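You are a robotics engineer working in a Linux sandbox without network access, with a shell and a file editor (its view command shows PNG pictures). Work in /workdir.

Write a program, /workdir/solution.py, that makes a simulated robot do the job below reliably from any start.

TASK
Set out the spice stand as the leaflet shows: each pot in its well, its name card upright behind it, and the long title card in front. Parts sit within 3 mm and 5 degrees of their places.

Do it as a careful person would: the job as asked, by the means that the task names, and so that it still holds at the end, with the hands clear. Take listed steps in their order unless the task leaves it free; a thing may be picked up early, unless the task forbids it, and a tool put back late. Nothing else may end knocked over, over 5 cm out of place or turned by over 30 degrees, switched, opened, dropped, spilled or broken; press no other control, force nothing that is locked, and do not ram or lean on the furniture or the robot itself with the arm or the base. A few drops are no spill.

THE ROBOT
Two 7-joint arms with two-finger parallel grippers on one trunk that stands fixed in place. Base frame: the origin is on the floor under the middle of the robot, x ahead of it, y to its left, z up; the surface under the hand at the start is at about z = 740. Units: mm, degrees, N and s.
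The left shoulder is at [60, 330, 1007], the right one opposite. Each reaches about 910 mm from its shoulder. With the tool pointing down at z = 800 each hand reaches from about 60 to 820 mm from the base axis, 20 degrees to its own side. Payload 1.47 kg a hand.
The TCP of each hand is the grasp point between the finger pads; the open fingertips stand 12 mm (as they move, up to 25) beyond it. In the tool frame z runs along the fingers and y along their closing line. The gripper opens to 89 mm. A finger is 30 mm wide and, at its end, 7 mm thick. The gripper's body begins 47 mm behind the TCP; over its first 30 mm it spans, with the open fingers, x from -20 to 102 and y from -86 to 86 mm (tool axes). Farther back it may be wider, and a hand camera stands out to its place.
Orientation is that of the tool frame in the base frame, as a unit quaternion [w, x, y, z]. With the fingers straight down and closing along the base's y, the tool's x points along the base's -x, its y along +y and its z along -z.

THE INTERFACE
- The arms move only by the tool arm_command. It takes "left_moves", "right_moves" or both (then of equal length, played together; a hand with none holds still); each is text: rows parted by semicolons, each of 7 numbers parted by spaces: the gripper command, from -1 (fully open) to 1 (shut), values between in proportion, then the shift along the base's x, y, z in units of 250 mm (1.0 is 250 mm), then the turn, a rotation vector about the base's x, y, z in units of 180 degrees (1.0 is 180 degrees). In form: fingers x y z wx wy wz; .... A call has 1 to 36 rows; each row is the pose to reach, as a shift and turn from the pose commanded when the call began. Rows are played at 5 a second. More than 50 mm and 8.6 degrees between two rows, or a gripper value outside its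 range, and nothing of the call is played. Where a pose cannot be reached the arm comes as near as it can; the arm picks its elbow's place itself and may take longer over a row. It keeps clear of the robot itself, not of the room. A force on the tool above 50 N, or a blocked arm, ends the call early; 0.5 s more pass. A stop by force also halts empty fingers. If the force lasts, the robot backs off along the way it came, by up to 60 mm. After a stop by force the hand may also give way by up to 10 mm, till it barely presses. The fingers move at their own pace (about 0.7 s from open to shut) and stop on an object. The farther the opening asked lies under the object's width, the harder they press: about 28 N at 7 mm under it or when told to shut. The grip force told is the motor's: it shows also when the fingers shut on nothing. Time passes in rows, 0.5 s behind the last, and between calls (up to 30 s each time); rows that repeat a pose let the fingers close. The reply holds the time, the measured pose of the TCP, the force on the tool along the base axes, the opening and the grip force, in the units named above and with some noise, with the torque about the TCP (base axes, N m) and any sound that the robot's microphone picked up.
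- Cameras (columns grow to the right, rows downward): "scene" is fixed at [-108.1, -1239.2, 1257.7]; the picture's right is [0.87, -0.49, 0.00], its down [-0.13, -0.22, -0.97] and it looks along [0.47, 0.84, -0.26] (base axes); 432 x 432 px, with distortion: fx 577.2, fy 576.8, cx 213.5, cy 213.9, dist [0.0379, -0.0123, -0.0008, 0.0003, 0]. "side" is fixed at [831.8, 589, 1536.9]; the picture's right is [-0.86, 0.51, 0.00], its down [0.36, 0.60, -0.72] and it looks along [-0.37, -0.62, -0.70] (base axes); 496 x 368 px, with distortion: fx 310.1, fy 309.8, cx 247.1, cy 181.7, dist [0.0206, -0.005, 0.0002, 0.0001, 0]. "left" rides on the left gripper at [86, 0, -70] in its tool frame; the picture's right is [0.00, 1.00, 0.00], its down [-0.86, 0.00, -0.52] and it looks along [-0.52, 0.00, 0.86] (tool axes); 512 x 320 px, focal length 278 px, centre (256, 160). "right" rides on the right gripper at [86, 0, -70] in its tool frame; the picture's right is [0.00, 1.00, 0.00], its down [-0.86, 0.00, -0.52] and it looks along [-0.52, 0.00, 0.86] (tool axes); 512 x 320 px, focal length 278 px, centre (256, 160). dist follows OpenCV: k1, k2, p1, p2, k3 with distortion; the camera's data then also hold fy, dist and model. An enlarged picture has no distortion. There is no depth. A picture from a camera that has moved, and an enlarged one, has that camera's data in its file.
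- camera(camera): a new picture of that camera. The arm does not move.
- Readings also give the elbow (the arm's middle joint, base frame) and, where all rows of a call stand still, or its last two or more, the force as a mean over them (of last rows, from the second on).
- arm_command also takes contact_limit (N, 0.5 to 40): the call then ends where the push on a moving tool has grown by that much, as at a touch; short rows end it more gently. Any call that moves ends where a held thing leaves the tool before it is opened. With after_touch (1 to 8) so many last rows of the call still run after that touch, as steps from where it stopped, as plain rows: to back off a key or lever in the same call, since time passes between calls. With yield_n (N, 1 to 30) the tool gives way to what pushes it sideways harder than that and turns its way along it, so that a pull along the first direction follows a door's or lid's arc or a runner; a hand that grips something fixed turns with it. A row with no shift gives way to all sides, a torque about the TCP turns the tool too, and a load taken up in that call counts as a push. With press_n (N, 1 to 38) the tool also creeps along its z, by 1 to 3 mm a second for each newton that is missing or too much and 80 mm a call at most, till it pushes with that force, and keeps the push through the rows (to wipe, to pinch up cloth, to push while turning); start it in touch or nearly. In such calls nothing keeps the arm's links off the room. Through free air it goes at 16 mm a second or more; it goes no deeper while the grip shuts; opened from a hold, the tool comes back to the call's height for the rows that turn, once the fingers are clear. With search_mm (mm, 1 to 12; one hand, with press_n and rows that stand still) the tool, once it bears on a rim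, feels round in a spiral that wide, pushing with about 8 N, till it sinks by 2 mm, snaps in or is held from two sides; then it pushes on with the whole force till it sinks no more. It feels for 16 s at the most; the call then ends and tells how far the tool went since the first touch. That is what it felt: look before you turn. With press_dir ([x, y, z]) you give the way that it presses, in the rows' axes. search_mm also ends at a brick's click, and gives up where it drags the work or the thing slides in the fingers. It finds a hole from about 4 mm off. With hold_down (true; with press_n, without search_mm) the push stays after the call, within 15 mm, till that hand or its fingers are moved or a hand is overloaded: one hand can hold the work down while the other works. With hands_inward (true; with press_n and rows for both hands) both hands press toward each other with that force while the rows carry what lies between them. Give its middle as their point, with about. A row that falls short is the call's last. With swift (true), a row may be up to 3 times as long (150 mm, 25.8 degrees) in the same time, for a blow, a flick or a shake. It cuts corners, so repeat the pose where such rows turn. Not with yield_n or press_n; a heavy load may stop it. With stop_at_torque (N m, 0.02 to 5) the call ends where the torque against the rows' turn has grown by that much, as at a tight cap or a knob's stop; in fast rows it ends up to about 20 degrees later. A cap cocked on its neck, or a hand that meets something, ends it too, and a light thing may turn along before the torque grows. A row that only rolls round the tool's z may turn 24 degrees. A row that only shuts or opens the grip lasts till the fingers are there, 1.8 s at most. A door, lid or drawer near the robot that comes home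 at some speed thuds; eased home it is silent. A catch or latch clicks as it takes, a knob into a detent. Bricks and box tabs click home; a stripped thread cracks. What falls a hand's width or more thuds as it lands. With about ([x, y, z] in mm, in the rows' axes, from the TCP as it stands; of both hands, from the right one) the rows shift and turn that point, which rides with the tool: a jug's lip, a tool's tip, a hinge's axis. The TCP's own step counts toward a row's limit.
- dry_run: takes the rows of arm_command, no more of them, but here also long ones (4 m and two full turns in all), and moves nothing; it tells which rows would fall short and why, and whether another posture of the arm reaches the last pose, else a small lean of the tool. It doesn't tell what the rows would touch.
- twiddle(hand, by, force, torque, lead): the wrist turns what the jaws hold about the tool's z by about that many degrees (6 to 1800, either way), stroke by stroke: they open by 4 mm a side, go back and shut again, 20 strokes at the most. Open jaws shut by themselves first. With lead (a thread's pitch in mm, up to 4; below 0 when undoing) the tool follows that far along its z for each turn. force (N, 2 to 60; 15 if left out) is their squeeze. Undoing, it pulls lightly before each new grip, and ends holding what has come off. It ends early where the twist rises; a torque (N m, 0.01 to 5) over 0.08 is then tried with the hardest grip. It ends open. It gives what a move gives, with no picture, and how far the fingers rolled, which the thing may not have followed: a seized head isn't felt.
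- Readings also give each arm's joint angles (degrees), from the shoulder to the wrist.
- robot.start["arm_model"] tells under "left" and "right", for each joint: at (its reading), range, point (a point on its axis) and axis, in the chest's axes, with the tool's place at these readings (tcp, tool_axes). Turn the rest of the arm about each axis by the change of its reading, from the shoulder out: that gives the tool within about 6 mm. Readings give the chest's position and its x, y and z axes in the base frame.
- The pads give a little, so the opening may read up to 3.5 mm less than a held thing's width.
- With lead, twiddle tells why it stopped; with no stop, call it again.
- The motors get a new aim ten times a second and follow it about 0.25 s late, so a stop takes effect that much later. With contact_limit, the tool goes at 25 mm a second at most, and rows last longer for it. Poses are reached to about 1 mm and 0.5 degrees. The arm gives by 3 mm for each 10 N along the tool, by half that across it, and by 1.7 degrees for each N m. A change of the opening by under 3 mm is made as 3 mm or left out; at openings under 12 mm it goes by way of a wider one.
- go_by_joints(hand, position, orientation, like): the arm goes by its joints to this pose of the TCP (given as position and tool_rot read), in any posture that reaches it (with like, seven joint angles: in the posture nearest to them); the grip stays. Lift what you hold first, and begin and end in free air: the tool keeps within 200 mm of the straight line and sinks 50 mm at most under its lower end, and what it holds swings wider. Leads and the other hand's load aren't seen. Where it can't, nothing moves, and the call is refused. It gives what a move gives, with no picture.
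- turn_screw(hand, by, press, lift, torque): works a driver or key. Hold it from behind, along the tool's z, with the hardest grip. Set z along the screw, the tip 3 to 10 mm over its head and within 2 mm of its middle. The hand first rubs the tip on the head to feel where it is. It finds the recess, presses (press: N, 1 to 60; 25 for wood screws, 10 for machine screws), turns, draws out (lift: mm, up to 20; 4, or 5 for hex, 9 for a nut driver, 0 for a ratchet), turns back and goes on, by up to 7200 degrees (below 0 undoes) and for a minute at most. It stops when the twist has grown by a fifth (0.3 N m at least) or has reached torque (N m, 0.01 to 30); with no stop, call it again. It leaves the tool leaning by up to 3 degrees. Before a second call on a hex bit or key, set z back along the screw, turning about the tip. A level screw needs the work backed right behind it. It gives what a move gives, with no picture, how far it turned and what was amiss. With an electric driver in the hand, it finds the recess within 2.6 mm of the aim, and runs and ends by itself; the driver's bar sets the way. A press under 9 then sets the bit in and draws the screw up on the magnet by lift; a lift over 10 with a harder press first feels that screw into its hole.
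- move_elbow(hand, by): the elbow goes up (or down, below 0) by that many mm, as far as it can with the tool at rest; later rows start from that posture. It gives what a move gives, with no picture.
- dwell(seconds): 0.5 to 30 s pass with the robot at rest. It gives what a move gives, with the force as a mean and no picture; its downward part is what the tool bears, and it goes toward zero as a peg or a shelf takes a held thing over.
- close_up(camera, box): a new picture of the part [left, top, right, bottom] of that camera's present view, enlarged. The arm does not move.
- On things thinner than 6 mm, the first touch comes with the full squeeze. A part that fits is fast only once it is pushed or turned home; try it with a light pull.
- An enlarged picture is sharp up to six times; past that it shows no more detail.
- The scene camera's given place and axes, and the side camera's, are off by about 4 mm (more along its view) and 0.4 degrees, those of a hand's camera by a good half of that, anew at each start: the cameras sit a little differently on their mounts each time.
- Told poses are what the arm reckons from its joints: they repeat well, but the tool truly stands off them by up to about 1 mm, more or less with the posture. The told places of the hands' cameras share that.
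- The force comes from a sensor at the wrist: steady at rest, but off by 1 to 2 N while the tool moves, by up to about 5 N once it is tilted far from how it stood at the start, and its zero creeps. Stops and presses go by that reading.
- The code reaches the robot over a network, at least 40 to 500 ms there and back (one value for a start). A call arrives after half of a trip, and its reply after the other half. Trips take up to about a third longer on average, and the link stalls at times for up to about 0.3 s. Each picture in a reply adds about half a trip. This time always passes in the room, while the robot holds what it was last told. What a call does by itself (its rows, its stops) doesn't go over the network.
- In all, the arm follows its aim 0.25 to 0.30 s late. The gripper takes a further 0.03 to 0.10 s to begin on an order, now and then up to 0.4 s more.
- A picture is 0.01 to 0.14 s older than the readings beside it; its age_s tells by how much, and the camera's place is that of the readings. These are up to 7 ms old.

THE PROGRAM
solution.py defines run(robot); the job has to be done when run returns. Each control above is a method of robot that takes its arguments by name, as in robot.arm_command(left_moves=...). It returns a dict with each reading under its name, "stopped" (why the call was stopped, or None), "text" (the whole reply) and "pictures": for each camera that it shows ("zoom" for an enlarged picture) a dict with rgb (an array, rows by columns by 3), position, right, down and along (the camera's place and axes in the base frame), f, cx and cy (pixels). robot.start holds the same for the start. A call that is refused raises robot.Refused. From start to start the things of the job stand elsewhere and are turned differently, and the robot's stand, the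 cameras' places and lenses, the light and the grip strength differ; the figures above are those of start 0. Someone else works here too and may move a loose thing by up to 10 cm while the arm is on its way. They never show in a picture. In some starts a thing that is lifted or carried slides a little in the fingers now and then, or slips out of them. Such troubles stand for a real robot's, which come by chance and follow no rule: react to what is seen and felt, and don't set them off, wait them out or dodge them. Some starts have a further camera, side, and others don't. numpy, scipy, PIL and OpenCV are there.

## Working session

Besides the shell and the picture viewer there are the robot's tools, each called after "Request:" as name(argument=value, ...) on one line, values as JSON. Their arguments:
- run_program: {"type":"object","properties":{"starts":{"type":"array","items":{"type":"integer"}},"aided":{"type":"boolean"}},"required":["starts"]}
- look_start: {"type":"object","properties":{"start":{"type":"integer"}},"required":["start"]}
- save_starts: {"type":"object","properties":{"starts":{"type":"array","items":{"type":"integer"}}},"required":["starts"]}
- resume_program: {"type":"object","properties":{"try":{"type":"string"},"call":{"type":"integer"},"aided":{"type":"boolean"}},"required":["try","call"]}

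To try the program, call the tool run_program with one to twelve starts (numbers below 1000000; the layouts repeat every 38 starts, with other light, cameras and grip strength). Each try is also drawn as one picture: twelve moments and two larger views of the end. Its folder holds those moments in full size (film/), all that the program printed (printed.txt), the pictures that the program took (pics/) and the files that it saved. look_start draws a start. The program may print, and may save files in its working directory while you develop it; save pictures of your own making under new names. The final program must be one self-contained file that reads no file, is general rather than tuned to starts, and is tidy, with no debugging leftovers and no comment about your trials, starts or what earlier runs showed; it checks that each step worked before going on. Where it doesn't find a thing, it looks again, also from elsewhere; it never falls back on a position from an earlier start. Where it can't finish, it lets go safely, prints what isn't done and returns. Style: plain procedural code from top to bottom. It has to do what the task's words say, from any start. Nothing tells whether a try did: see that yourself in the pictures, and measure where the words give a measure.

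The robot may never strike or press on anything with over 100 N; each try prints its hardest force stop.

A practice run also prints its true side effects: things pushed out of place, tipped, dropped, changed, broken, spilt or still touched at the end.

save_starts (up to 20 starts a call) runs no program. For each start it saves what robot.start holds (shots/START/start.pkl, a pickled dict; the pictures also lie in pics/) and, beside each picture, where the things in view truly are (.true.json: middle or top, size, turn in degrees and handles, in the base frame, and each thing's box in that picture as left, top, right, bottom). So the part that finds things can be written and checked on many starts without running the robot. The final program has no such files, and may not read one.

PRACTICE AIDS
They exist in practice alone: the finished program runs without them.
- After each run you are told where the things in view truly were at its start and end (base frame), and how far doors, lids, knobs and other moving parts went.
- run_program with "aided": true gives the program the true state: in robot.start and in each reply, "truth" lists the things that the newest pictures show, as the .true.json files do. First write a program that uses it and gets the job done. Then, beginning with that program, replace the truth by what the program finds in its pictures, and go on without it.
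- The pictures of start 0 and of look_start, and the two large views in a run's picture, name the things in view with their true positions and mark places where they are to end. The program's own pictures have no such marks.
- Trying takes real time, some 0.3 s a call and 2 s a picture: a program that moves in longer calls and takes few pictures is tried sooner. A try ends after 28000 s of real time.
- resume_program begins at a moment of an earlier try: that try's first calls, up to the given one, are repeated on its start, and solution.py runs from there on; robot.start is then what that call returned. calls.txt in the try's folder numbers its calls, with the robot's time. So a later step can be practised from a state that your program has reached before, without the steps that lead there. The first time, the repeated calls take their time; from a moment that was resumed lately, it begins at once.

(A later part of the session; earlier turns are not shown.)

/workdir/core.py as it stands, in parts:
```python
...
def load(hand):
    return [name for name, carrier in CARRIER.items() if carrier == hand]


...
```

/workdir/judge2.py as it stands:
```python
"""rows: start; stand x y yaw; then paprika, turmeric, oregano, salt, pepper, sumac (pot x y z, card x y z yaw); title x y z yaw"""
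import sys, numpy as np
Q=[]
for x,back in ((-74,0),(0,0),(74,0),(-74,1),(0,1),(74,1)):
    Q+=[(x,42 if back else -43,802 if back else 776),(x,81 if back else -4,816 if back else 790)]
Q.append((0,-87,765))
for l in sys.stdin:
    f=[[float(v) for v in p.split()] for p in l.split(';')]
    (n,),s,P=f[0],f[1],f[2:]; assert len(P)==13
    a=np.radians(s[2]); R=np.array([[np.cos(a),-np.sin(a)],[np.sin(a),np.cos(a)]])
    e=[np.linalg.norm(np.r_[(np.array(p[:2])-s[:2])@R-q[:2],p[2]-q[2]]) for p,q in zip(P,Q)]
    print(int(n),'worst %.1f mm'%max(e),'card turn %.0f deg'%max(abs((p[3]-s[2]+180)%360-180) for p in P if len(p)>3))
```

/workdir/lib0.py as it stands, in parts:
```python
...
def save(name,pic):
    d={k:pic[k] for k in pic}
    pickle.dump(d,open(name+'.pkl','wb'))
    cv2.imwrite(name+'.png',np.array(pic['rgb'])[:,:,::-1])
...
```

View /workdir/runs/080_start448/film.png

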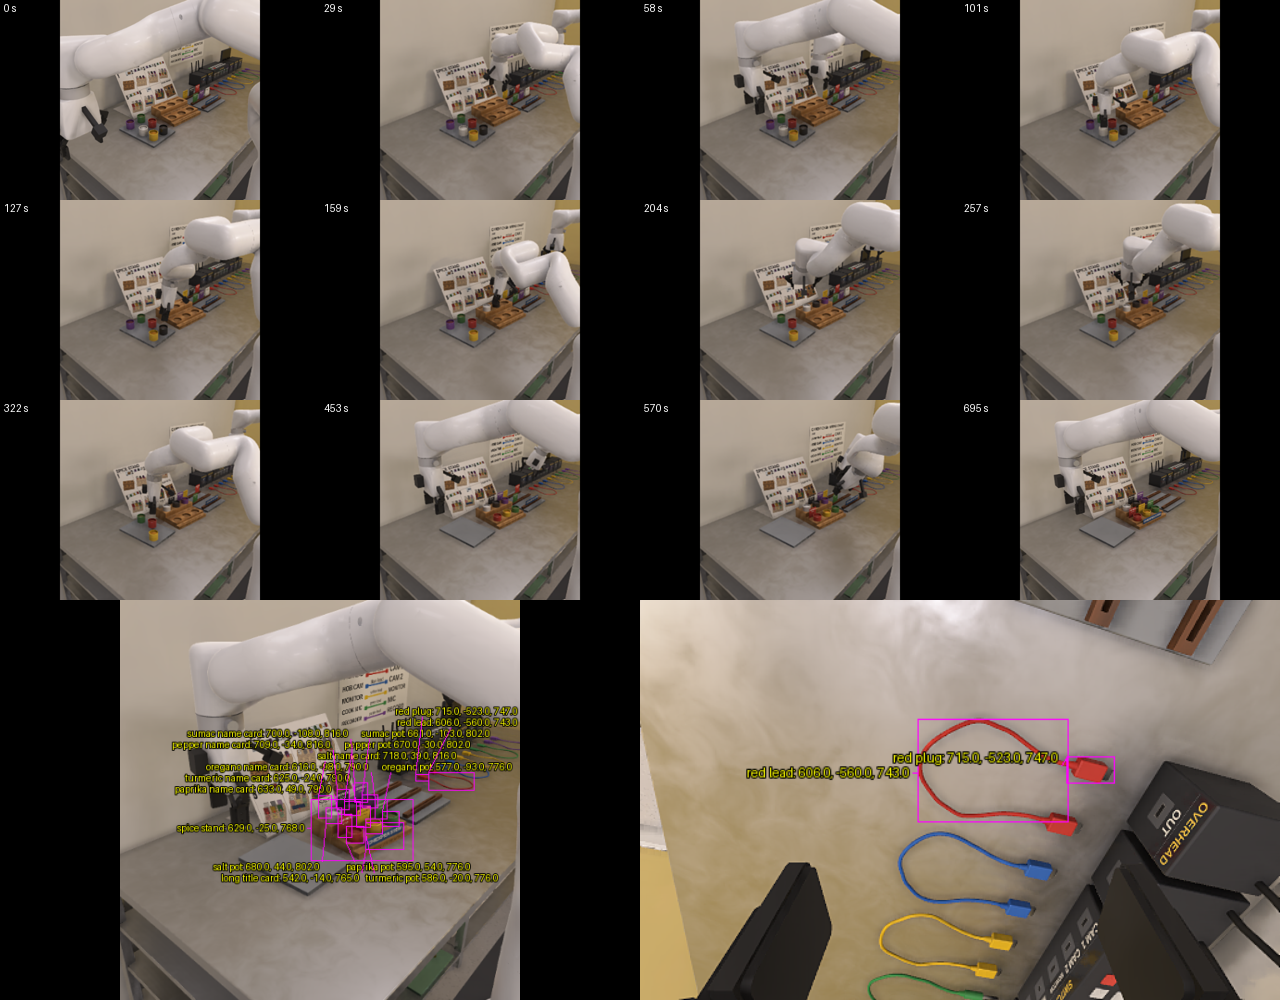

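View /workdir/runs/080_start458/film.png

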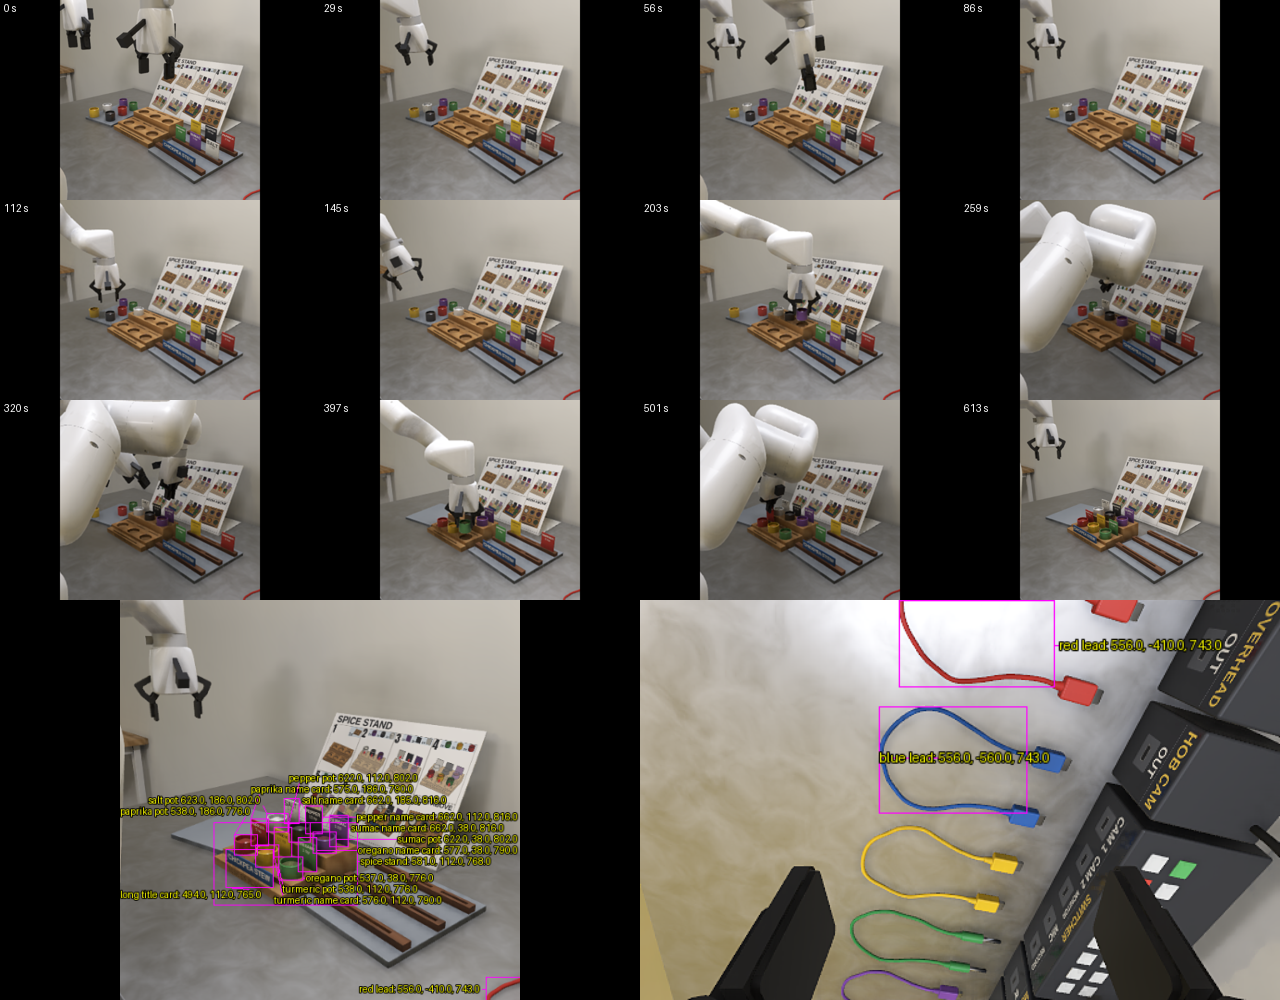

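Request:
run_program(starts=[460,461,462,463,464,465,466,467,468,469,470,471], aided=false)

```text
start 460: the program ran to its end; ended at 593 s after 299 calls; force stops 0; side effects: none; picture: runs/081_start460/film.png
truly, at the start (base frame, mm): spice stand middle [670.0, -42.0, 768.0], turned -90.0 degrees; paprika pot middle [675.0, 170.0, 771.0], turned -98.0 degrees; paprika name card middle [723.0, -380.0, 785.0], turned -99.0 degrees; turmeric pot middle [607.0, 263.0, 771.0], turned -98.0 degrees; turmeric name card middle [747.0, -238.0, 785.0], turned -99.0 degrees; oregano pot middle [750.0, 174.0, 771.0], turned 23.0 degrees; oregano name card middle [668.0, -225.0, 785.0], turned -99.0 degrees; salt pot middle [687.0, 251.0, 771.0], turned -98.0 degrees; salt name card middle [645.0, -367.0, 785.0], turned -99.0 degrees; pepper pot middle [596.0, 191.0, 771.0], turned -98.0 degrees; pepper name card middle [735.0, -309.0, 785.0], turned -99.0 degrees; sumac pot middle [766.0, 240.0, 771.0], turned -98.0 degrees; sumac name card middle [656.0, -296.0, 785.0], turned -99.0 degrees; long title card middle [577.0, -283.0, 771.0], turned -99.0 degrees; grey pot board middle [681.0, 211.0, 746.0], turned -98.0 degrees; red lead middle [606.0, -560.0, 743.0]
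truly, at the end (base frame, mm): spice stand middle [633.0, -40.0, 768.0], turned -89.0 degrees; paprika pot middle [588.0, 33.0, 776.0], turned -108.0 degrees; paprika name card middle [628.0, 34.0, 790.0], turned -89.0 degrees; turmeric pot middle [590.0, -41.0, 776.0], turned -127.0 degrees; turmeric name card middle [629.0, -40.0, 790.0], turned -89.0 degrees; oregano pot middle [591.0, -115.0, 776.0], turned 23.0 degrees; oregano name card middle [630.0, -114.0, 790.0], turned -89.0 degrees; salt pot middle [675.0, 34.0, 802.0], turned -117.0 degrees; salt name card middle [713.0, 34.0, 816.0], turned -89.0 degrees; pepper pot middle [675.0, -40.0, 802.0], turned -139.0 degrees; pepper name card middle [714.0, -40.0, 816.0], turned -89.0 degrees; sumac pot middle [675.0, -114.0, 802.0], turned -164.0 degrees; sumac name card middle [714.0, -113.0, 816.0], turned -89.0 degrees; long title card middle [546.0, -41.0, 765.0], turned -89.0 degrees; red lead middle [606.0, -560.0, 743.0]; red plug middle [715.0, -523.0, 747.0], turned -90.0 degrees
Trouble: the pepper card slipped out of the fingers.
The spice stand is set out.

start 461: the program ran to its end; ended at 572 s after 311 calls; force stops 0; side effects: none; picture: runs/081_start461/film.png
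truly, at the start (base frame, mm): spice stand middle [685.0, 27.0, 768.0], turned -91.0 degrees; paprika pot middle [660.0, 234.0, 771.0], turned -107.0 degrees; paprika name card middle [774.0, -310.0, 785.0], turned -84.0 degrees; turmeric pot middle [607.0, 335.0, 771.0], turned -107.0 degrees; turmeric name card middle [760.0, -167.0, 785.0], turned -84.0 degrees; oregano pot middle [737.0, 211.0, 771.0], turned -107.0 degrees; oregano name card middle [680.0, -175.0, 785.0], turned -84.0 degrees; salt pot middle [684.0, 312.0, 771.0], turned -107.0 degrees; salt name card middle [695.0, -318.0, 785.0], turned -84.0 degrees; pepper pot middle [592.0, 247.0, 771.0], turned 85.0 degrees; pepper name card middle [767.0, -239.0, 785.0], turned -84.0 degrees; sumac pot middle [760.0, 290.0, 771.0], turned -107.0 degrees; sumac name card middle [687.0, -247.0, 785.0], turned -84.0 degrees; long title card middle [608.0, -254.0, 771.0], turned -84.0 degrees; blue lead middle [606.0, -660.0, 743.0]; yellow lead middle [606.0, -810.0, 743.0]
truly, at the end (base frame, mm): spice stand middle [652.0, 28.0, 768.0], turned -90.0 degrees; paprika pot middle [609.0, 102.0, 776.0], turned -125.0 degrees; paprika name card middle [648.0, 101.0, 790.0], turned -90.0 degrees; turmeric pot middle [608.0, 28.0, 776.0], turned -137.0 degrees; turmeric name card middle [649.0, 28.0, 790.0], turned -90.0 degrees; oregano pot middle [608.0, -45.0, 776.0], turned -142.0 degrees; oregano name card middle [647.0, -45.0, 790.0], turned -91.0 degrees; salt pot middle [694.0, 101.0, 802.0], turned -124.0 degrees; salt name card middle [733.0, 100.0, 816.0], turned -90.0 degrees; pepper pot middle [693.0, 28.0, 802.0], turned 74.0 degrees; pepper name card middle [733.0, 28.0, 816.0], turned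 -90.0 degrees; sumac pot middle [692.0, -46.0, 802.0], turned -131.0 degrees; sumac name card middle [732.0, -45.0, 816.0], turned -90.0 degrees; long title card middle [566.0, 29.0, 765.0], turned -90.0 degrees; red lead middle [606.0, -510.0, 743.0]; red plug middle [715.0, -473.0, 747.0], turned -90.0 degrees
Trouble: the pepper pot slipped out of the fingers.
The spice stand is set out.

start 462: the program ran to its end; ended at 529 s after 273 calls; force stops 0; side effects: none; picture: runs/081_start462/film.png
truly, at the start (base frame, mm): spice stand middle [652.0, 60.0, 768.0], turned -84.0 degrees; paprika pot middle [676.0, 275.0, 771.0], turned -151.0 degrees; paprika name card middle [772.0, -286.0, 785.0], turned -90.0 degrees; turmeric pot middle [604.0, 343.0, 771.0], turned -84.0 degrees; turmeric name card middle [772.0, -142.0, 785.0], turned -90.0 degrees; oregano pot middle [782.0, 278.0, 771.0], turned -164.0 degrees; oregano name card middle [692.0, -142.0, 785.0], turned -90.0 degrees; salt pot middle [684.0, 351.0, 771.0], turned -84.0 degrees; salt name card middle [692.0, -286.0, 785.0], turned -90.0 degrees; pepper pot middle [612.0, 262.0, 771.0], turned -84.0 degrees; pepper name card middle [772.0, -214.0, 785.0], turned -90.0 degrees; sumac pot middle [751.0, 352.0, 771.0], turned 161.0 degrees; sumac name card middle [692.0, -214.0, 785.0], turned -90.0 degrees; long title card middle [612.0, -214.0, 771.0], turned -90.0 degrees; blue lead middle [606.0, -610.0, 743.0]; yellow lead middle [606.0, -760.0, 743.0]
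truly, at the end (base frame, mm): spice stand middle [554.0, 56.0, 768.0], turned -82.0 degrees; paprika pot middle [501.0, 123.0, 776.0], turned -163.0 degrees; paprika name card middle [540.0, 129.0, 790.0], turned -82.0 degrees; turmeric pot middle [511.0, 50.0, 776.0], turned -116.0 degrees; turmeric name card middle [550.0, 56.0, 790.0], turned -82.0 degrees; oregano pot middle [521.0, -23.0, 776.0], turned -176.0 degrees; oregano name card middle [560.0, -18.0, 790.0], turned -82.0 degrees; salt pot middle [585.0, 136.0, 802.0], turned -86.0 degrees; salt name card middle [624.0, 141.0, 816.0], turned -82.0 degrees; pepper pot middle [596.0, 62.0, 802.0], turned -106.0 degrees; pepper name card middle [634.0, 67.0, 816.0], turned -82.0 degrees; sumac pot middle [605.0, -11.0, 802.0], turned 129.0 degrees; sumac name card middle [644.0, -6.0, 816.0], turned -83.0 degrees; long title card middle [468.0, 44.0, 765.0], turned -82.0 degrees; red lead middle [606.0, -460.0, 743.0]; blue lead middle [606.0, -610.0, 743.0]
Trouble: the stand is not where it was.
The spice stand is set out.

start 463: the program ran to its end; ended at 626 s after 292 calls; force stops 0; side effects: none; picture: runs/081_start463/film.png
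truly, at the start (base frame, mm): spice stand middle [692.0, -36.0, 768.0], turned -86.0 degrees; paprika pot middle [656.0, 188.0, 771.0], turned -94.0 degrees; paprika name card middle [764.0, -395.0, 785.0], turned -91.0 degrees; turmeric pot middle [581.0, 275.0, 771.0], turned -94.0 degrees; turmeric name card middle [767.0, -251.0, 785.0], turned -91.0 degrees; oregano pot middle [735.0, 183.0, 771.0], turned -94.0 degrees; oregano name card middle [687.0, -249.0, 785.0], turned -91.0 degrees; salt pot middle [661.0, 270.0, 771.0], turned -94.0 degrees; salt name card middle [684.0, -393.0, 785.0], turned -91.0 degrees; pepper pot middle [576.0, 193.0, 771.0], turned -94.0 degrees; pepper name card middle [766.0, -323.0, 785.0], turned -91.0 degrees; sumac pot middle [752.0, 284.0, 771.0], turned 95.0 degrees; sumac name card middle [686.0, -321.0, 785.0], turned -91.0 degrees; long title card middle [606.0, -319.0, 771.0], turned -91.0 degrees; grey pot board middle [658.0, 229.0, 746.0], turned -94.0 degrees; red lead middle [606.0, -560.0, 743.0]
truly, at the end (base frame, mm): spice stand middle [658.0, -33.0, 768.0], turned -85.0 degrees; paprika pot middle [608.0, 36.0, 776.0], turned -106.0 degrees; paprika name card middle [647.0, 39.0, 790.0], turned -85.0 degrees; turmeric pot middle [614.0, -37.0, 776.0], turned -118.0 degrees; turmeric name card middle [653.0, -33.0, 790.0], turned -85.0 degrees; oregano pot middle [620.0, -110.0, 776.0], turned -131.0 degrees; oregano name card middle [659.0, -106.0, 790.0], turned -85.0 degrees; salt pot middle [692.0, 43.0, 802.0], turned -106.0 degrees; salt name card middle [732.0, 46.0, 816.0], turned -85.0 degrees; pepper pot middle [698.0, -30.0, 802.0], turned -108.0 degrees; pepper name card middle [738.0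, -27.0, 816.0], turned -85.0 degrees; sumac pot middle [705.0, -103.0, 802.0], turned 22.0 degrees; sumac name card middle [744.0, -99.0, 816.0], turned -85.0 degrees; long title card middle [571.0, -41.0, 765.0], turned -85.0 degrees; red lead middle [606.0, -560.0, 743.0]; red plug middle [715.0, -523.0, 747.0], turned -90.0 degrees
The spice stand is set out.

start 464: the program ran to its end; ended at 531 s after 290 calls; force stops 0; side effects: none; picture: runs/081_start464/film.png
truly, at the start (base frame, mm): spice stand middle [641.0, 73.0, 768.0], turned -92.0 degrees; paprika pot middle [665.0, 284.0, 771.0], turned -104.0 degrees; paprika name card middle [773.0, -265.0, 785.0], turned -85.0 degrees; turmeric pot middle [608.0, 384.0, 771.0], turned -104.0 degrees; turmeric name card middle [759.0, -122.0, 785.0], turned -85.0 degrees; oregano pot middle [738.0, 253.0, 771.0], turned 123.0 degrees; oregano name card middle [680.0, -129.0, 785.0], turned -85.0 degrees; salt pot middle [683.0, 344.0, 771.0], turned 74.0 degrees; salt name card middle [693.0, -272.0, 785.0], turned -85.0 degrees; pepper pot middle [588.0, 304.0, 771.0], turned -104.0 degrees; pepper name card middle [766.0, -193.0, 785.0], turned -85.0 degrees; sumac pot middle [758.0, 328.0, 771.0], turned -108.0 degrees; sumac name card middle [686.0, -201.0, 785.0], turned -85.0 degrees; long title card middle [607.0, -208.0, 771.0], turned -85.0 degrees; blue lead middle [606.0, -610.0, 743.0]; yellow lead middle [606.0, -760.0, 743.0]
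truly, at the end (base frame, mm): spice stand middle [605.0, 72.0, 768.0], turned -93.0 degrees; paprika pot middle [565.0, 149.0, 776.0], turned -117.0 degrees; paprika name card middle [605.0, 146.0, 790.0], turned -93.0 degrees; turmeric pot middle [562.0, 74.0, 776.0], turned -137.0 degrees; turmeric name card middle [601.0, 72.0, 790.0], turned -93.0 degrees; oregano pot middle [558.0, 1.0, 776.0], turned 120.0 degrees; oregano name card middle [597.0, -1.0, 790.0], turned -93.0 degrees; salt pot middle [651.0, 144.0, 802.0], turned -178.0 degrees; salt name card middle [690.0, 142.0, 816.0], turned -93.0 degrees; pepper pot middle [647.0, 70.0, 802.0], turned -127.0 degrees; pepper name card middle [686.0, 68.0, 816.0], turned -93.0 degrees; sumac pot middle [643.0, -4.0, 802.0], turned -141.0 degrees; sumac name card middle [682.0, -6.0, 816.0], turned -93.0 degrees; long title card middle [518.0, 77.0, 765.0], turned -93.0 degrees; red lead middle [606.0, -460.0, 743.0]; blue lead middle [606.0, -610.0, 743.0]
The spice stand is set out.

start 465: the program ran to its end; ended at 529 s after 282 calls; force stops 0; side effects: none; picture: runs/081_start465/film.png
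truly, at the start (base frame, mm): spice stand middle [619.0, -91.0, 768.0], turned -87.0 degrees; paprika pot middle [639.0, 100.0, 771.0], turned -86.0 degrees; paprika name card middle [684.0, -441.0, 785.0], turned -92.0 degrees; turmeric pot middle [553.0, 176.0, 771.0], turned -86.0 degrees; turmeric name card middle [688.0, -297.0, 785.0], turned -92.0 degrees; oregano pot middle [699.0, 125.0, 771.0], turned -73.0 degrees; oregano name card middle [608.0, -294.0, 785.0], turned -92.0 degrees; salt pot middle [633.0, 182.0, 771.0], turned -86.0 degrees; salt name card middle [604.0, -438.0, 785.0], turned -92.0 degrees; pepper pot middle [559.0, 95.0, 771.0], turned -86.0 degrees; pepper name card middle [686.0, -369.0, 785.0], turned -92.0 degrees; sumac pot middle [712.0, 188.0, 771.0], turned -86.0 degrees; sumac name card middle [606.0, -366.0, 785.0], turned -92.0 degrees; long title card middle [526.0, -364.0, 771.0], turned -92.0 degrees; grey card board middle [606.0, -366.0, 752.0], turned -92.0 degrees
truly, at the end (base frame, mm): spice stand middle [583.0, -90.0, 768.0], turned -86.0 degrees; paprika pot middle [535.0, -19.0, 776.0], turned -101.0 degrees; paprika name card middle [574.0, -16.0, 790.0], turned -86.0 degrees; turmeric pot middle [540.0, -93.0, 776.0], turned -112.0 degrees; turmeric name card middle [579.0, -90.0, 790.0], turned -86.0 degrees; oregano pot middle [545.0, -167.0, 776.0], turned -99.0 degrees; oregano name card middle [585.0, -164.0, 790.0], turned -86.0 degrees; salt pot middle [620.0, -14.0, 802.0], turned -101.0 degrees; salt name card middle [659.0, -11.0, 816.0], turned -86.0 degrees; pepper pot middle [625.0, -87.0, 802.0], turned -122.0 degrees; pepper name card middle [664.0, -85.0, 816.0], turned -86.0 degrees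; sumac pot middle [629.0, -161.0, 802.0], turned -152.0 degrees; sumac name card middle [669.0, -159.0, 816.0], turned -86.0 degrees; long title card middle [496.0, -96.0, 765.0], turned -86.0 degrees; grey card board middle [606.0, -366.0, 752.0], turned -92.0 degrees; red lead middle [556.0, -610.0, 743.0]
The spice stand is set out.

start 466: the program ran to its end; ended at 535 s after 298 calls; force stops 0; side effects: none; picture: runs/081_start466/film.png
truly, at the start (base frame, mm): spice stand middle [674.0, -38.0, 768.0], turned -95.0 degrees; paprika pot middle [664.0, 173.0, 771.0], turned -95.0 degrees; paprika name card middle [766.0, -366.0, 785.0], turned -93.0 degrees; turmeric pot middle [591.0, 262.0, 771.0], turned -95.0 degrees; turmeric name card middle [773.0, -222.0, 785.0], turned -93.0 degrees; oregano pot middle [743.0, 166.0, 771.0], turned -95.0 degrees; oregano name card middle [693.0, -218.0, 785.0], turned -93.0 degrees; salt pot middle [671.0, 255.0, 771.0], turned -95.0 degrees; salt name card middle [686.0, -362.0, 785.0], turned -93.0 degrees; pepper pot middle [584.0, 180.0, 771.0], turned -95.0 degrees; pepper name card middle [770.0, -294.0, 785.0], turned -93.0 degrees; sumac pot middle [751.0, 248.0, 771.0], turned -95.0 degrees; sumac name card middle [690.0, -290.0, 785.0], turned -93.0 degrees; long title card middle [610.0, -286.0, 771.0], turned -93.0 degrees; grey card board middle [690.0, -290.0, 752.0], turned -93.0 degrees
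truly, at the end (base frame, mm): spice stand middle [639.0, -39.0, 768.0], turned -95.0 degrees; paprika pot middle [602.0, 39.0, 776.0], turned -110.0 degrees; paprika name card middle [641.0, 35.0, 790.0], turned -95.0 degrees; turmeric pot middle [596.0, -35.0, 776.0], turned -120.0 degrees; turmeric name card middle [635.0, -38.0, 790.0], turned -95.0 degrees; oregano pot middle [589.0, -109.0, 776.0], turned -110.0 degrees; oregano name card middle [628.0, -112.0, 790.0], turned -95.0 degrees; salt pot middle [687.0, 31.0, 802.0], turned -120.0 degrees; salt name card middle [726.0, 28.0, 816.0], turned -95.0 degrees; pepper pot middle [680.0, -42.0, 802.0], turned -140.0 degrees; pepper name card middle [719.0, -47.0, 816.0], turned -95.0 degrees; sumac pot middle [674.0, -116.0, 802.0], turned -160.0 degrees; sumac name card middle [713.0, -120.0, 816.0], turned -95.0 degrees; long title card middle [552.0, -31.0, 765.0], turned -95.0 degrees; red lead middle [606.0, -560.0, 743.0]; red plug middle [715.0, -523.0, 747.0], turned -90.0 degrees
The spice stand is set out.

start 467: the program ran to its end; ended at 464 s after 277 calls; force stops 0; side effects: none; picture: runs/081_start467/film.png
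truly, at the start (base frame, mm): spice stand middle [596.0, -98.0, 768.0], turned -93.0 degrees; paprika pot middle [613.0, 124.0, 771.0], turned -91.0 degrees; paprika name card middle [681.0, -424.0, 785.0], turned -93.0 degrees; turmeric pot middle [539.0, 192.0, 771.0], turned -90.0 degrees; turmeric name card middle [688.0, -280.0, 785.0], turned -93.0 degrees; oregano pot middle [699.0, 109.0, 771.0], turned -90.0 degrees; oregano name card middle [608.0, -277.0, 785.0], turned -93.0 degrees; salt pot middle [619.0, 192.0, 771.0], turned -90.0 degrees; salt name card middle [601.0, -420.0, 785.0], turned -93.0 degrees; pepper pot middle [539.0, 110.0, 771.0], turned -90.0 degrees; pepper name card middle [684.0, -352.0, 785.0], turned -93.0 degrees; sumac pot middle [710.0, 191.0, 771.0], turned -120.0 degrees; sumac name card middle [605.0, -349.0, 785.0], turned -93.0 degrees; long title card middle [525.0, -345.0, 771.0], turned -93.0 degrees; grey card board middle [605.0, -349.0, 752.0], turned -93.0 degrees; red lead middle [556.0, -610.0, 743.0]
truly, at the end (base frame, mm): spice stand middle [581.0, -93.0, 768.0], turned -94.0 degrees; paprika pot middle [542.0, -16.0, 776.0], turned -105.0 degrees; paprika name card middle [582.0, -19.0, 790.0], turned -94.0 degrees; turmeric pot middle [538.0, -91.0, 776.0], turned -113.0 degrees; turmeric name card middle [576.0, -93.0, 790.0], turned -94.0 degrees; oregano pot middle [533.0, -164.0, 776.0], turned -113.0 degrees; oregano name card middle [572.0, -167.0, 790.0], turned -94.0 degrees; salt pot middle [628.0, -22.0, 802.0], turned -104.0 degrees; salt name card middle [667.0, -25.0, 816.0], turned -94.0 degrees; pepper pot middle [622.0, -96.0, 802.0], turned -135.0 degrees; pepper name card middle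 [661.0, -98.0, 816.0], turned -94.0 degrees; sumac pot middle [619.0, -170.0, 802.0], turned 176.0 degrees; sumac name card middle [657.0, -172.0, 816.0], turned -94.0 degrees; long title card middle [494.0, -88.0, 765.0], turned -94.0 degrees; grey card board middle [605.0, -349.0, 752.0], turned -93.0 degrees; red lead middle [556.0, -610.0, 743.0]
The spice stand is set out.

start 468: the program ran to its end; ended at 571 s after 320 calls; force stops 0; side effects: none; picture: runs/081_start468/film.png
truly, at the start (base frame, mm): spice stand middle [655.0, -37.0, 768.0], turned -85.0 degrees; paprika pot middle [665.0, 163.0, 771.0], turned -81.0 degrees; paprika name card middle [730.0, -388.0, 785.0], turned -101.0 degrees; turmeric pot middle [573.0, 231.0, 771.0], turned -81.0 degrees; turmeric name card middle [756.0, -246.0, 785.0], turned -101.0 degrees; oregano pot middle [744.0, 175.0, 771.0], turned -81.0 degrees; oregano name card middle [678.0, -232.0, 785.0], turned -101.0 degrees; salt pot middle [652.0, 244.0, 771.0], turned -81.0 degrees; salt name card middle [651.0, -373.0, 785.0], turned -101.0 degrees; pepper pot middle [586.0, 150.0, 771.0], turned -81.0 degrees; pepper name card middle [743.0, -317.0, 785.0], turned -101.0 degrees; sumac pot middle [744.0, 265.0, 771.0], turned -31.0 degrees; sumac name card middle [665.0, -302.0, 785.0], turned -101.0 degrees; long title card middle [586.0, -288.0, 771.0], turned -101.0 degrees; red lead middle [606.0, -560.0, 743.0]; blue lead middle [606.0, -710.0, 743.0]
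truly, at the end (base frame, mm): spice stand middle [622.0, -35.0, 768.0], turned -83.0 degrees; paprika pot middle [570.0, 33.0, 776.0], turned -95.0 degrees; paprika name card middle [609.0, 38.0, 790.0], turned -84.0 degrees; turmeric pot middle [579.0, -40.0, 776.0], turned -101.0 degrees; turmeric name card middle [617.0, -35.0, 790.0], turned -83.0 degrees; oregano pot middle [587.0, -114.0, 776.0], turned -108.0 degrees; oregano name card middle [627.0, -109.0, 790.0], turned -83.0 degrees; salt pot middle [655.0, 44.0, 802.0], turned -94.0 degrees; salt name card middle [693.0, 48.0, 816.0], turned -84.0 degrees; pepper pot middle [663.0, -30.0, 802.0], turned -125.0 degrees; pepper name card middle [702.0, -26.0, 816.0], turned -83.0 degrees; sumac pot middle [672.0, -103.0, 802.0], turned -94.0 degrees; sumac name card middle [710.0, -99.0, 816.0], turned -83.0 degrees; long title card middle [536.0, -45.0, 765.0], turned -84.0 degrees; red lead middle [606.0, -560.0, 743.0]; red plug middle [715.0, -523.0, 747.0], turned -90.0 degrees
Trouble: the title card slipped out of the fingers.
Trouble: the title card slipped out of the fingers.
The spice stand is set out.

start 469: the program ran to its end; ended at 581 s after 284 calls; force stops 0; side effects: none; picture: runs/081_start469/film.png
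truly, at the start (base frame, mm): spice stand middle [616.0, 22.0, 768.0], turned -90.0 degrees; paprika pot middle [627.0, 224.0, 771.0], turned -85.0 degrees; paprika name card middle [714.0, -300.0, 785.0], turned -86.0 degrees; turmeric pot middle [541.0, 299.0, 771.0], turned -85.0 degrees; turmeric name card middle [703.0, -156.0, 785.0], turned -86.0 degrees; oregano pot middle [707.0, 230.0, 771.0], turned -85.0 degrees; oregano name card middle [624.0, -162.0, 785.0], turned -86.0 degrees; salt pot middle [620.0, 305.0, 771.0], turned -85.0 degrees; salt name card middle [634.0, -305.0, 785.0], turned -86.0 degrees; pepper pot middle [547.0, 217.0, 771.0], turned -85.0 degrees; pepper name card middle [709.0, -228.0, 785.0], turned -86.0 degrees; sumac pot middle [700.0, 312.0, 771.0], turned -85.0 degrees; sumac name card middle [629.0, -233.0, 785.0], turned -86.0 degrees; long title card middle [549.0, -239.0, 771.0], turned -86.0 degrees; blue lead middle [556.0, -660.0, 743.0]; yellow lead middle [556.0, -810.0, 743.0]
truly, at the end (base frame, mm): spice stand middle [616.0, 22.0, 768.0], turned -90.0 degrees; paprika pot middle [572.0, 96.0, 776.0], turned -106.0 degrees; paprika name card middle [612.0, 96.0, 790.0], turned -91.0 degrees; turmeric pot middle [573.0, 22.0, 776.0], turned -106.0 degrees; turmeric name card middle [612.0, 22.0, 790.0], turned -91.0 degrees; oregano pot middle [572.0, -51.0, 776.0], turned -116.0 degrees; oregano name card middle [611.0, -52.0, 790.0], turned -91.0 degrees; salt pot middle [658.0, 96.0, 802.0], turned -106.0 degrees; salt name card middle [697.0, 95.0, 816.0], turned -90.0 degrees; pepper pot middle [657.0, 21.0, 802.0], turned -96.0 degrees; pepper name card middle [696.0, 21.0, 816.0], turned -91.0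 degrees; sumac pot middle [657.0, -52.0, 802.0], turned -126.0 degrees; sumac name card middle [696.0, -53.0, 816.0], turned -91.0 degrees; long title card middle [528.0, 23.0, 765.0], turned -91.0 degrees; red lead middle [556.0, -510.0, 743.0]; red plug middle [665.0, -473.0, 747.0], turned -90.0 degrees
The spice stand is set out.

start 470: the program ran to its end; ended at 501 s after 290 calls; force stops 0; side effects: none; picture: runs/081_start470/film.png
truly, at the start (base frame, mm): spice stand middle [653.0, -77.0, 768.0], turned -94.0 degrees; paprika pot middle [685.0, 127.0, 771.0], turned -93.0 degrees; paprika name card middle [746.0, -407.0, 785.0], turned -87.0 degrees; turmeric pot middle [610.0, 214.0, 771.0], turned -93.0 degrees; turmeric name card middle [739.0, -264.0, 785.0], turned -87.0 degrees; oregano pot middle [765.0, 123.0, 771.0], turned -93.0 degrees; oregano name card middle [659.0, -268.0, 785.0], turned -87.0 degrees; salt pot middle [690.0, 209.0, 771.0], turned -93.0 degrees; salt name card middle [666.0, -411.0, 785.0], turned -87.0 degrees; pepper pot middle [605.0, 132.0, 771.0], turned -93.0 degrees; pepper name card middle [742.0, -336.0, 785.0], turned -87.0 degrees; sumac pot middle [755.0, 195.0, 771.0], turned -107.0 degrees; sumac name card middle [662.0, -339.0, 785.0], turned -87.0 degrees; long title card middle [583.0, -343.0, 771.0], turned -87.0 degrees; grey card board middle [662.0, -339.0, 752.0], turned -87.0 degrees; grey pot board middle [687.0, 168.0, 746.0], turned -93.0 degrees
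truly, at the end (base frame, mm): spice stand middle [614.0, -75.0, 768.0], turned -94.0 degrees; paprika pot middle [575.0, 1.0, 776.0], turned -106.0 degrees; paprika name card middle [614.0, -2.0, 790.0], turned -93.0 degrees; turmeric pot middle [571.0, -73.0, 776.0], turned -127.0 degrees; turmeric name card middle [609.0, -75.0, 790.0], turned -93.0 degrees; oregano pot middle [565.0, -146.0, 776.0], turned -108.0 degrees; oregano name card middle [604.0, -148.0, 790.0], turned -94.0 degrees; salt pot middle [659.0, -5.0, 802.0], turned -96.0 degrees; salt name card middle [698.0, -8.0, 816.0], turned -94.0 degrees; pepper pot middle [654.0, -78.0, 802.0], turned -111.0 degrees; pepper name card middle [694.0, -81.0, 816.0], turned -94.0 degrees; sumac pot middle [650.0, -151.0, 802.0], turned -170.0 degrees; sumac name card middle [689.0, -153.0, 816.0], turned -94.0 degrees; long title card middle [526.0, -70.0, 765.0], turned -93.0 degrees; red lead middle [606.0, -610.0, 743.0]; grey card board middle [662.0, -340.0, 752.0], turned -87.0 degrees
The spice stand is set out.

start 471: the program ran to its end; ended at 619 s after 310 calls; force stops 0; side effects: none; picture: runs/081_start471/film.png
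truly, at the start (base frame, mm): spice stand middle [646.0, -35.0, 768.0], turned -95.0 degrees; paprika pot middle [692.0, 182.0, 771.0], turned 1.0 degrees; paprika name card middle [760.0, -352.0, 785.0], turned -88.0 degrees; turmeric pot middle [600.0, 250.0, 771.0], turned -90.0 degrees; turmeric name card middle [756.0, -208.0, 785.0], turned -88.0 degrees; oregano pot middle [760.0, 168.0, 771.0], turned -90.0 degrees; oregano name card middle [676.0, -210.0, 785.0], turned -88.0 degrees; salt pot middle [680.0, 250.0, 771.0], turned -90.0 degrees; salt name card middle [680.0, -354.0, 785.0], turned -88.0 degrees; pepper pot middle [600.0, 168.0, 771.0], turned -90.0 degrees; pepper name card middle [758.0, -280.0, 785.0], turned -88.0 degrees; sumac pot middle [760.0, 250.0, 771.0], turned -90.0 degrees; sumac name card middle [678.0, -282.0, 785.0], turned -88.0 degrees; long title card middle [598.0, -284.0, 771.0], turned -88.0 degrees; grey pot board middle [680.0, 209.0, 746.0], turned -90.0 degrees; red lead middle [606.0, -560.0, 743.0]
truly, at the end (base frame, mm): spice stand middle [610.0, -34.0, 768.0], turned -95.0 degrees; paprika pot middle [574.0, 43.0, 776.0], turned -5.0 degrees; paprika name card middle [613.0, 39.0, 790.0], turned -95.0 degrees; turmeric pot middle [568.0, -30.0, 776.0], turned -118.0 degrees; turmeric name card middle [607.0, -34.0, 790.0], turned -95.0 degrees; oregano pot middle [560.0, -104.0, 776.0], turned -94.0 degrees; oregano name card middle [599.0, -108.0, 790.0], turned -95.0 degrees; salt pot middle [659.0, 36.0, 802.0], turned -154.0 degrees; salt name card middle [698.0, 32.0, 816.0], turned -95.0 degrees; pepper pot middle [652.0, -39.0, 802.0], turned -114.0 degrees; pepper name card middle [690.0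, -42.0, 816.0], turned -95.0 degrees; sumac pot middle [645.0, -111.0, 802.0], turned -146.0 degrees; sumac name card middle [684.0, -115.0, 816.0], turned -95.0 degrees; long title card middle [524.0, -27.0, 765.0], turned -95.0 degrees; red lead middle [606.0, -560.0, 743.0]; red plug middle [715.0, -523.0, 747.0], turned -90.0 degrees
Trouble: the turmeric pot slipped out of the fingers.
The spice stand is set out.
```

```bash
cd /workdir && python3 judge2.py <<'E'
460;633 -40 -89;588 33 776;628 34 790 -89;590 -41 776;629 -40 790 -89;591 -115 776;630 -114 790 -89;675 34 802;713 34 816 -89;675 -40 802;714 -40 816 -89;675 -114 802;714 -113 816 -89;546 -41 765 -89
461;652 28 -90;609 102 776;648 101 790 -90;608 28 776;649 28 790 -90;608 -45 776;647 -45 790 -91;694 101 802;733 100 816 -90;693 28 802;733 28 816 -90;692 -46 802;732 -45 816 -90;566 29 765 -90
462;554 56 -82;501 123 776;540 129 790 -82;511 50 776;550 56 790 -82;521 -23 776;560 -18 790 -82;585 136 802;624 141 816 -82;596 62 802;634 67 816 -82;605 -11 802;644 -6 816 -83;468 44 765 -82
463;658 -33 -85;608 36 776;647 39 790 -85;614 -37 776;653 -33 790 -85;620 -110 776;659 -106 790 -85;692 43 802;732 46 816 -85;698 -30 802;738 -27 816 -85;705 -103 802;744 -99 816 -85;571 -41 765 -85
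464;605 72 -93;565 149 776;605 146 790 -93;562 74 776;601 72 790 -93;558 1 776;597 -1 790 -93;651 144 802;690 142 816 -93;647 70 802;686 68 816 -93;643 -4 802;682 -6 816 -93;518 77 765 -93
465;583 -90 -86;535 -19 776;574 -16 790 -86;540 -93 776;579 -90 790 -86;545 -167 776;585 -164 790 -86;620 -14 802;659 -11 816 -86;625 -87 802;664 -85 816 -86;629 -161 802;669 -159 816 -86;496 -96 765 -86
466;639 -39 -95;602 39 776;641 35 790 -95;596 -35 776;635 -38 790 -95;589 -109 776;628 -112 790 -95;687 31 802;726 28 816 -95;680 -42 802;719 -47 816 -95;674 -116 802;713 -120 816 -95;552 -31 765 -95
467;581 -93 -94;542 -16 776;582 -19 790 -94;538 -91 776;576 -93 790 -94;533 -164 776;572 -167 790 -94;628 -22 802;667 -25 816 -94;622 -96 802;661 -98 816 -94;619 -170 802;657 -172 816 -94;494 -88 765 -94
468;622 -35 -83;570 33 776;609 38 790 -84;579 -40 776;617 -35 790 -83;587 -114 776;627 -109 790 -83;655 44 802;693 48 816 -84;663 -30 802;702 -26 816 -83;672 -103 802;710 -99 816 -83;536 -45 765 -84
469;616 22 -90;572 96 776;612 96 790 -91;573 22 776;612 22 790 -91;572 -51 776;611 -52 790 -91;658 96 802;697 95 816 -90;657 21 802;696 21 816 -91;657 -52 802;696 -53 816 -91;528 23 765 -91
470;614 -75 -94;575 1 776;614 -2 790 -93;571 -73 776;609 -75 790 -93;565 -146 776;604 -148 790 -94;659 -5 802;698 -8 816 -94;654 -78 802;694 -81 816 -94;650 -151 802;689 -153 816 -94;526 -70 765 -93
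471;610 -34 -95;574 43 776;613 39 790 -95;568 -30 776;607 -34 790 -95;560 -104 776;599 -108 790 -95;659 36 802;698 32 816 -95;652 -39 802;690 -42 816 -95;645 -111 802;684 -115 816 -95;524 -27 765 -95
E
cmp solution.py final_4.py && echo same; ls runs/081_start462 runs/081_start462/film; head -50 runs/081_start462/calls.txt | cut -c1-200; grep -n "not where it was" src/*.py
```

```text
460 worst 1.5 mm card turn 0 deg
461 worst 2.0 mm card turn 1 deg
462 worst 1.0 mm card turn 1 deg
463 worst 2.0 mm card turn 0 deg
464 worst 1.3 mm card turn 0 deg
465 worst 1.1 mm card turn 0 deg
466 worst 1.2 mm card turn 0 deg
467 worst 1.3 mm card turn 0 deg
468 worst 1.5 mm card turn 1 deg
469 worst 1.4 mm card turn 1 deg
470 worst 2.3 mm card turn 1 deg
471 worst 1.3 mm card turn 0 deg
same
runs/081_start462:
calls.txt
film
film.png
pics
printed.txt
solution.py

runs/081_start462/film:
00_0s.png
01_33s.png
02_62s.png
03_96s.png
04_122s.png
05_153s.png
06_183s.png
07_233s.png
08_290s.png
09_360s.png
10_448s.png
11_529s.png
1 2.7 s go_by_joints
2 8.7 s go_by_joints
3 12.4 s arm_command
4 12.6 s camera
5 19.1 s arm_command
6 19.3 s camera
7 25.5 s arm_command
8 25.7 s camera
9 32.8 s arm_command
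10 34.6 s arm_command
11 34.7 s camera
12 37.9 s go_by_joints
13 42.1 s arm_command
14 42.4 s camera
15 48.2 s arm_command
16 48.4 s camera
17 54.7 s arm_command
18 54.9 s camera
19 62.2 s arm_command
20 64.2 s arm_command
21 64.3 s camera
22 71.9 s go_by_joints
23 76.1 s arm_command
24 76.3 s camera
25 79.2 s arm_command
26 81.7 s go_by_joints
27 86.0 s arm_command
28 86.2 s camera
29 95.5 s arm_command
30 95.7 s camera
31 97.3 s arm_command
32 100.0 s arm_command
33 101.5 s arm_command
34 103.0 s arm_command
35 104.9 s arm_command
36 107.6 s arm_command
37 109.1 s arm_command
38 109.3 s camera
39 111.1 s arm_command
40 113.9 s arm_command
41 115.4 s arm_command
42 116.9 s arm_command
43 118.9 s arm_command
44 119.0 s camera
45 122.0 s arm_command
46 122.2 s camera
47 123.8 s arm_command
48 126.5 s arm_command
49 128.0 s arm_command
50 129.6 s arm_command
src/e_work.py:375:        raise Trouble("the stand is not where it was")
src/e_work.py:542:        raise Trouble("the stand is not where it was")
```

View /workdir/runs/081_start462/film.png

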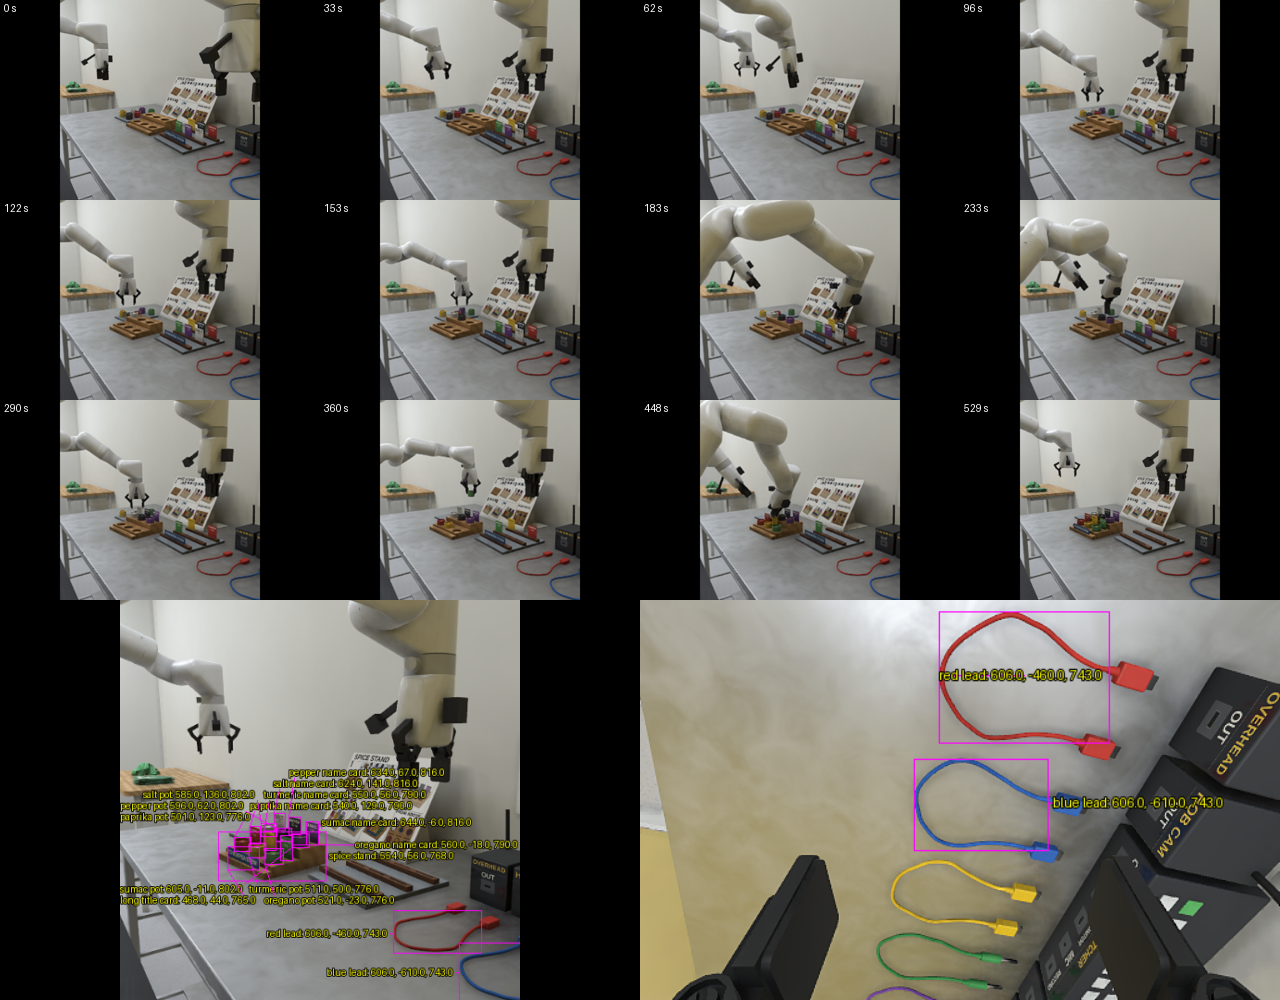

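```bash
cd /workdir && sed -n 362,410p src/e_work.py; ls runs/081_start462/pics | grep png | head -40; python3 - <<'E'
from PIL import Image
import glob, json
fs=[f'runs/081_start462/film/{n}.png' for n in ('01_33s','02_62s','03_96s')]
ims=[Image.open(f).convert('RGB') for f in fs]
W=sum(i.width for i in ims); o=Image.new('RGB',(W,ims[0].height)); x=0
for i in ims: o.paste(i,(x,0)); x+=i.width
o.save('v/a.png'); print(o.size)
for f in sorted(glob.glob('runs/081_start462/pics/*.json'))[:30]:
    d=json.load(open(f)); print(f.split('/')[-1], [round(v) for v in d.get('position',[])])
E
```

```text
    """Go down by feel; returns how far above the goal the hand came to rest."""
    move(hand, goal, step=step, still=2, limit=limit)
    return tool(hand)[2, 3] - goal[2, 3]


def rise(hand, by):
    move(hand, eased(hand, raised(AIM[hand], by)), step=15, still=3)


def stand_view(hand):
    """A new view of the stand, in which it has been measured again."""
    view = take_view(hand)
    if not follow(view, "stand"):
        raise Trouble("the stand is not where it was")
    return view


def draw_stand_near():
    """Take the stand by the wall between two empty wells and draw it within easy reach."""
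    filled = [SEAT[name][:2, 3] for name in load("stand") if name in POTS]
    walls = [wall for wall in WALLS if all(norm(well - wall[:2]) > 40 for well in filled)]
    hands = [hand for hand in SHOULDER if not load(hand)]
    shift, options = plan_pull(), []
    if not walls or not shift.any():
        return
    for hand, (x, y, z), flip, tilt in itertools.product(hands, walls, (90, 270), (0, 6, 12)):
        grip = at(x, y, z - 9 + tilt / 4, rz=flip) @ at(ry=-tilt) @ DOWN @ at(z=-fingertip(42))
        pose = POSE["stand"] @ grip
        gap = clearance(placed(pose, skin(hand_boxes(42)[-3:])), things())
        cost = strain(hand, pose) + strain(hand, at(*shift) @ pose)
        options.append((cost + tilt / 2 + z / 5 + max(0, 10 - gap) ** 2, hand, grip))
    _, hand, grip = min(options, key=lambda option: option[0])
    park(other(hand))
    travel(hand, eased(hand, raised(POSE["stand"] @ grip, 60)), 44)
    stand_view(hand)
    goal = at(*shift) @ POSE["stand"]
    if lower(hand, POSE["stand"] @ grip) < 3:
        set_fingers(hand, 20)
        if width(hand) > 24:
            before = tool(hand)
            move(hand, goal @ grip, step=5, still=3, limit=25)
            note("stand", at(*(tool(hand) - before)[:2, 3]) @ POSE["stand"])
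        set_fingers(hand, 44)
    rise(hand, 60)
    stand_view(hand)
    if norm((POSE["stand"] - goal)[:2, 3]) > 15:
        raise Trouble("the stand did not come along")


000_left.png
000_right.png
000_scene.png
000_side.png
005_left.png
008_left.png
011_left.png
015_left.png
019_right.png
022_right.png
025_right.png
029_right.png
033_left.png
039_left.png
042_left.png
052_left.png
059_left.png
062_left.png
072_left.png
079_left.png
081_left.png
091_left.png
098_left.png
102_right.png
111_right.png
112_zoom.png
121_right.png
124_right.png
134_right.png
135_zoom.png
144_right.png
147_right.png
156_right.png
157_zoom.png
166_right.png
170_left.png
179_left.png
186_left.png
188_left.png
197_left.png
(1920, 400)
000_left.json [357, 223, 1093]
000_right.json [384, -645, 1103]
000_scene.json [60, -961, 1103]
000_side.json [331, 692, 1439]
005_left.json [432, 19, 1075]
008_left.json [636, -25, 1000]
011_left.json [659, 144, 1000]
015_left.json [453, 212, 1076]
019_right.json [433, 59, 1076]
022_right.json [617, 133, 1002]
025_right.json [639, -37, 994]
029_right.json [440, -154, 1076]
033_left.json [527, 8, 915]
039_left.json [433, 59, 1076]
042_left.json [623, 280, 927]
052_left.json [522, 65, 924]
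059_left.json [522, 66, 955]
062_left.json [564, 181, 927]
072_left.json [521, 5, 924]
079_left.json [520, 4, 956]
081_left.json [718, 264, 927]
091_left.json [531, -68, 924]
098_left.json [530, -69, 955]
102_right.json [692, -244, 986]
111_right.json [618, 183, 983]
112_zoom.json [367, 150, 993]
121_right.json [617, 182, 1016]
124_right.json [766, -172, 986]
134_right.json [628, 108, 983]
135_zoom.json [376, 77, 993]
```

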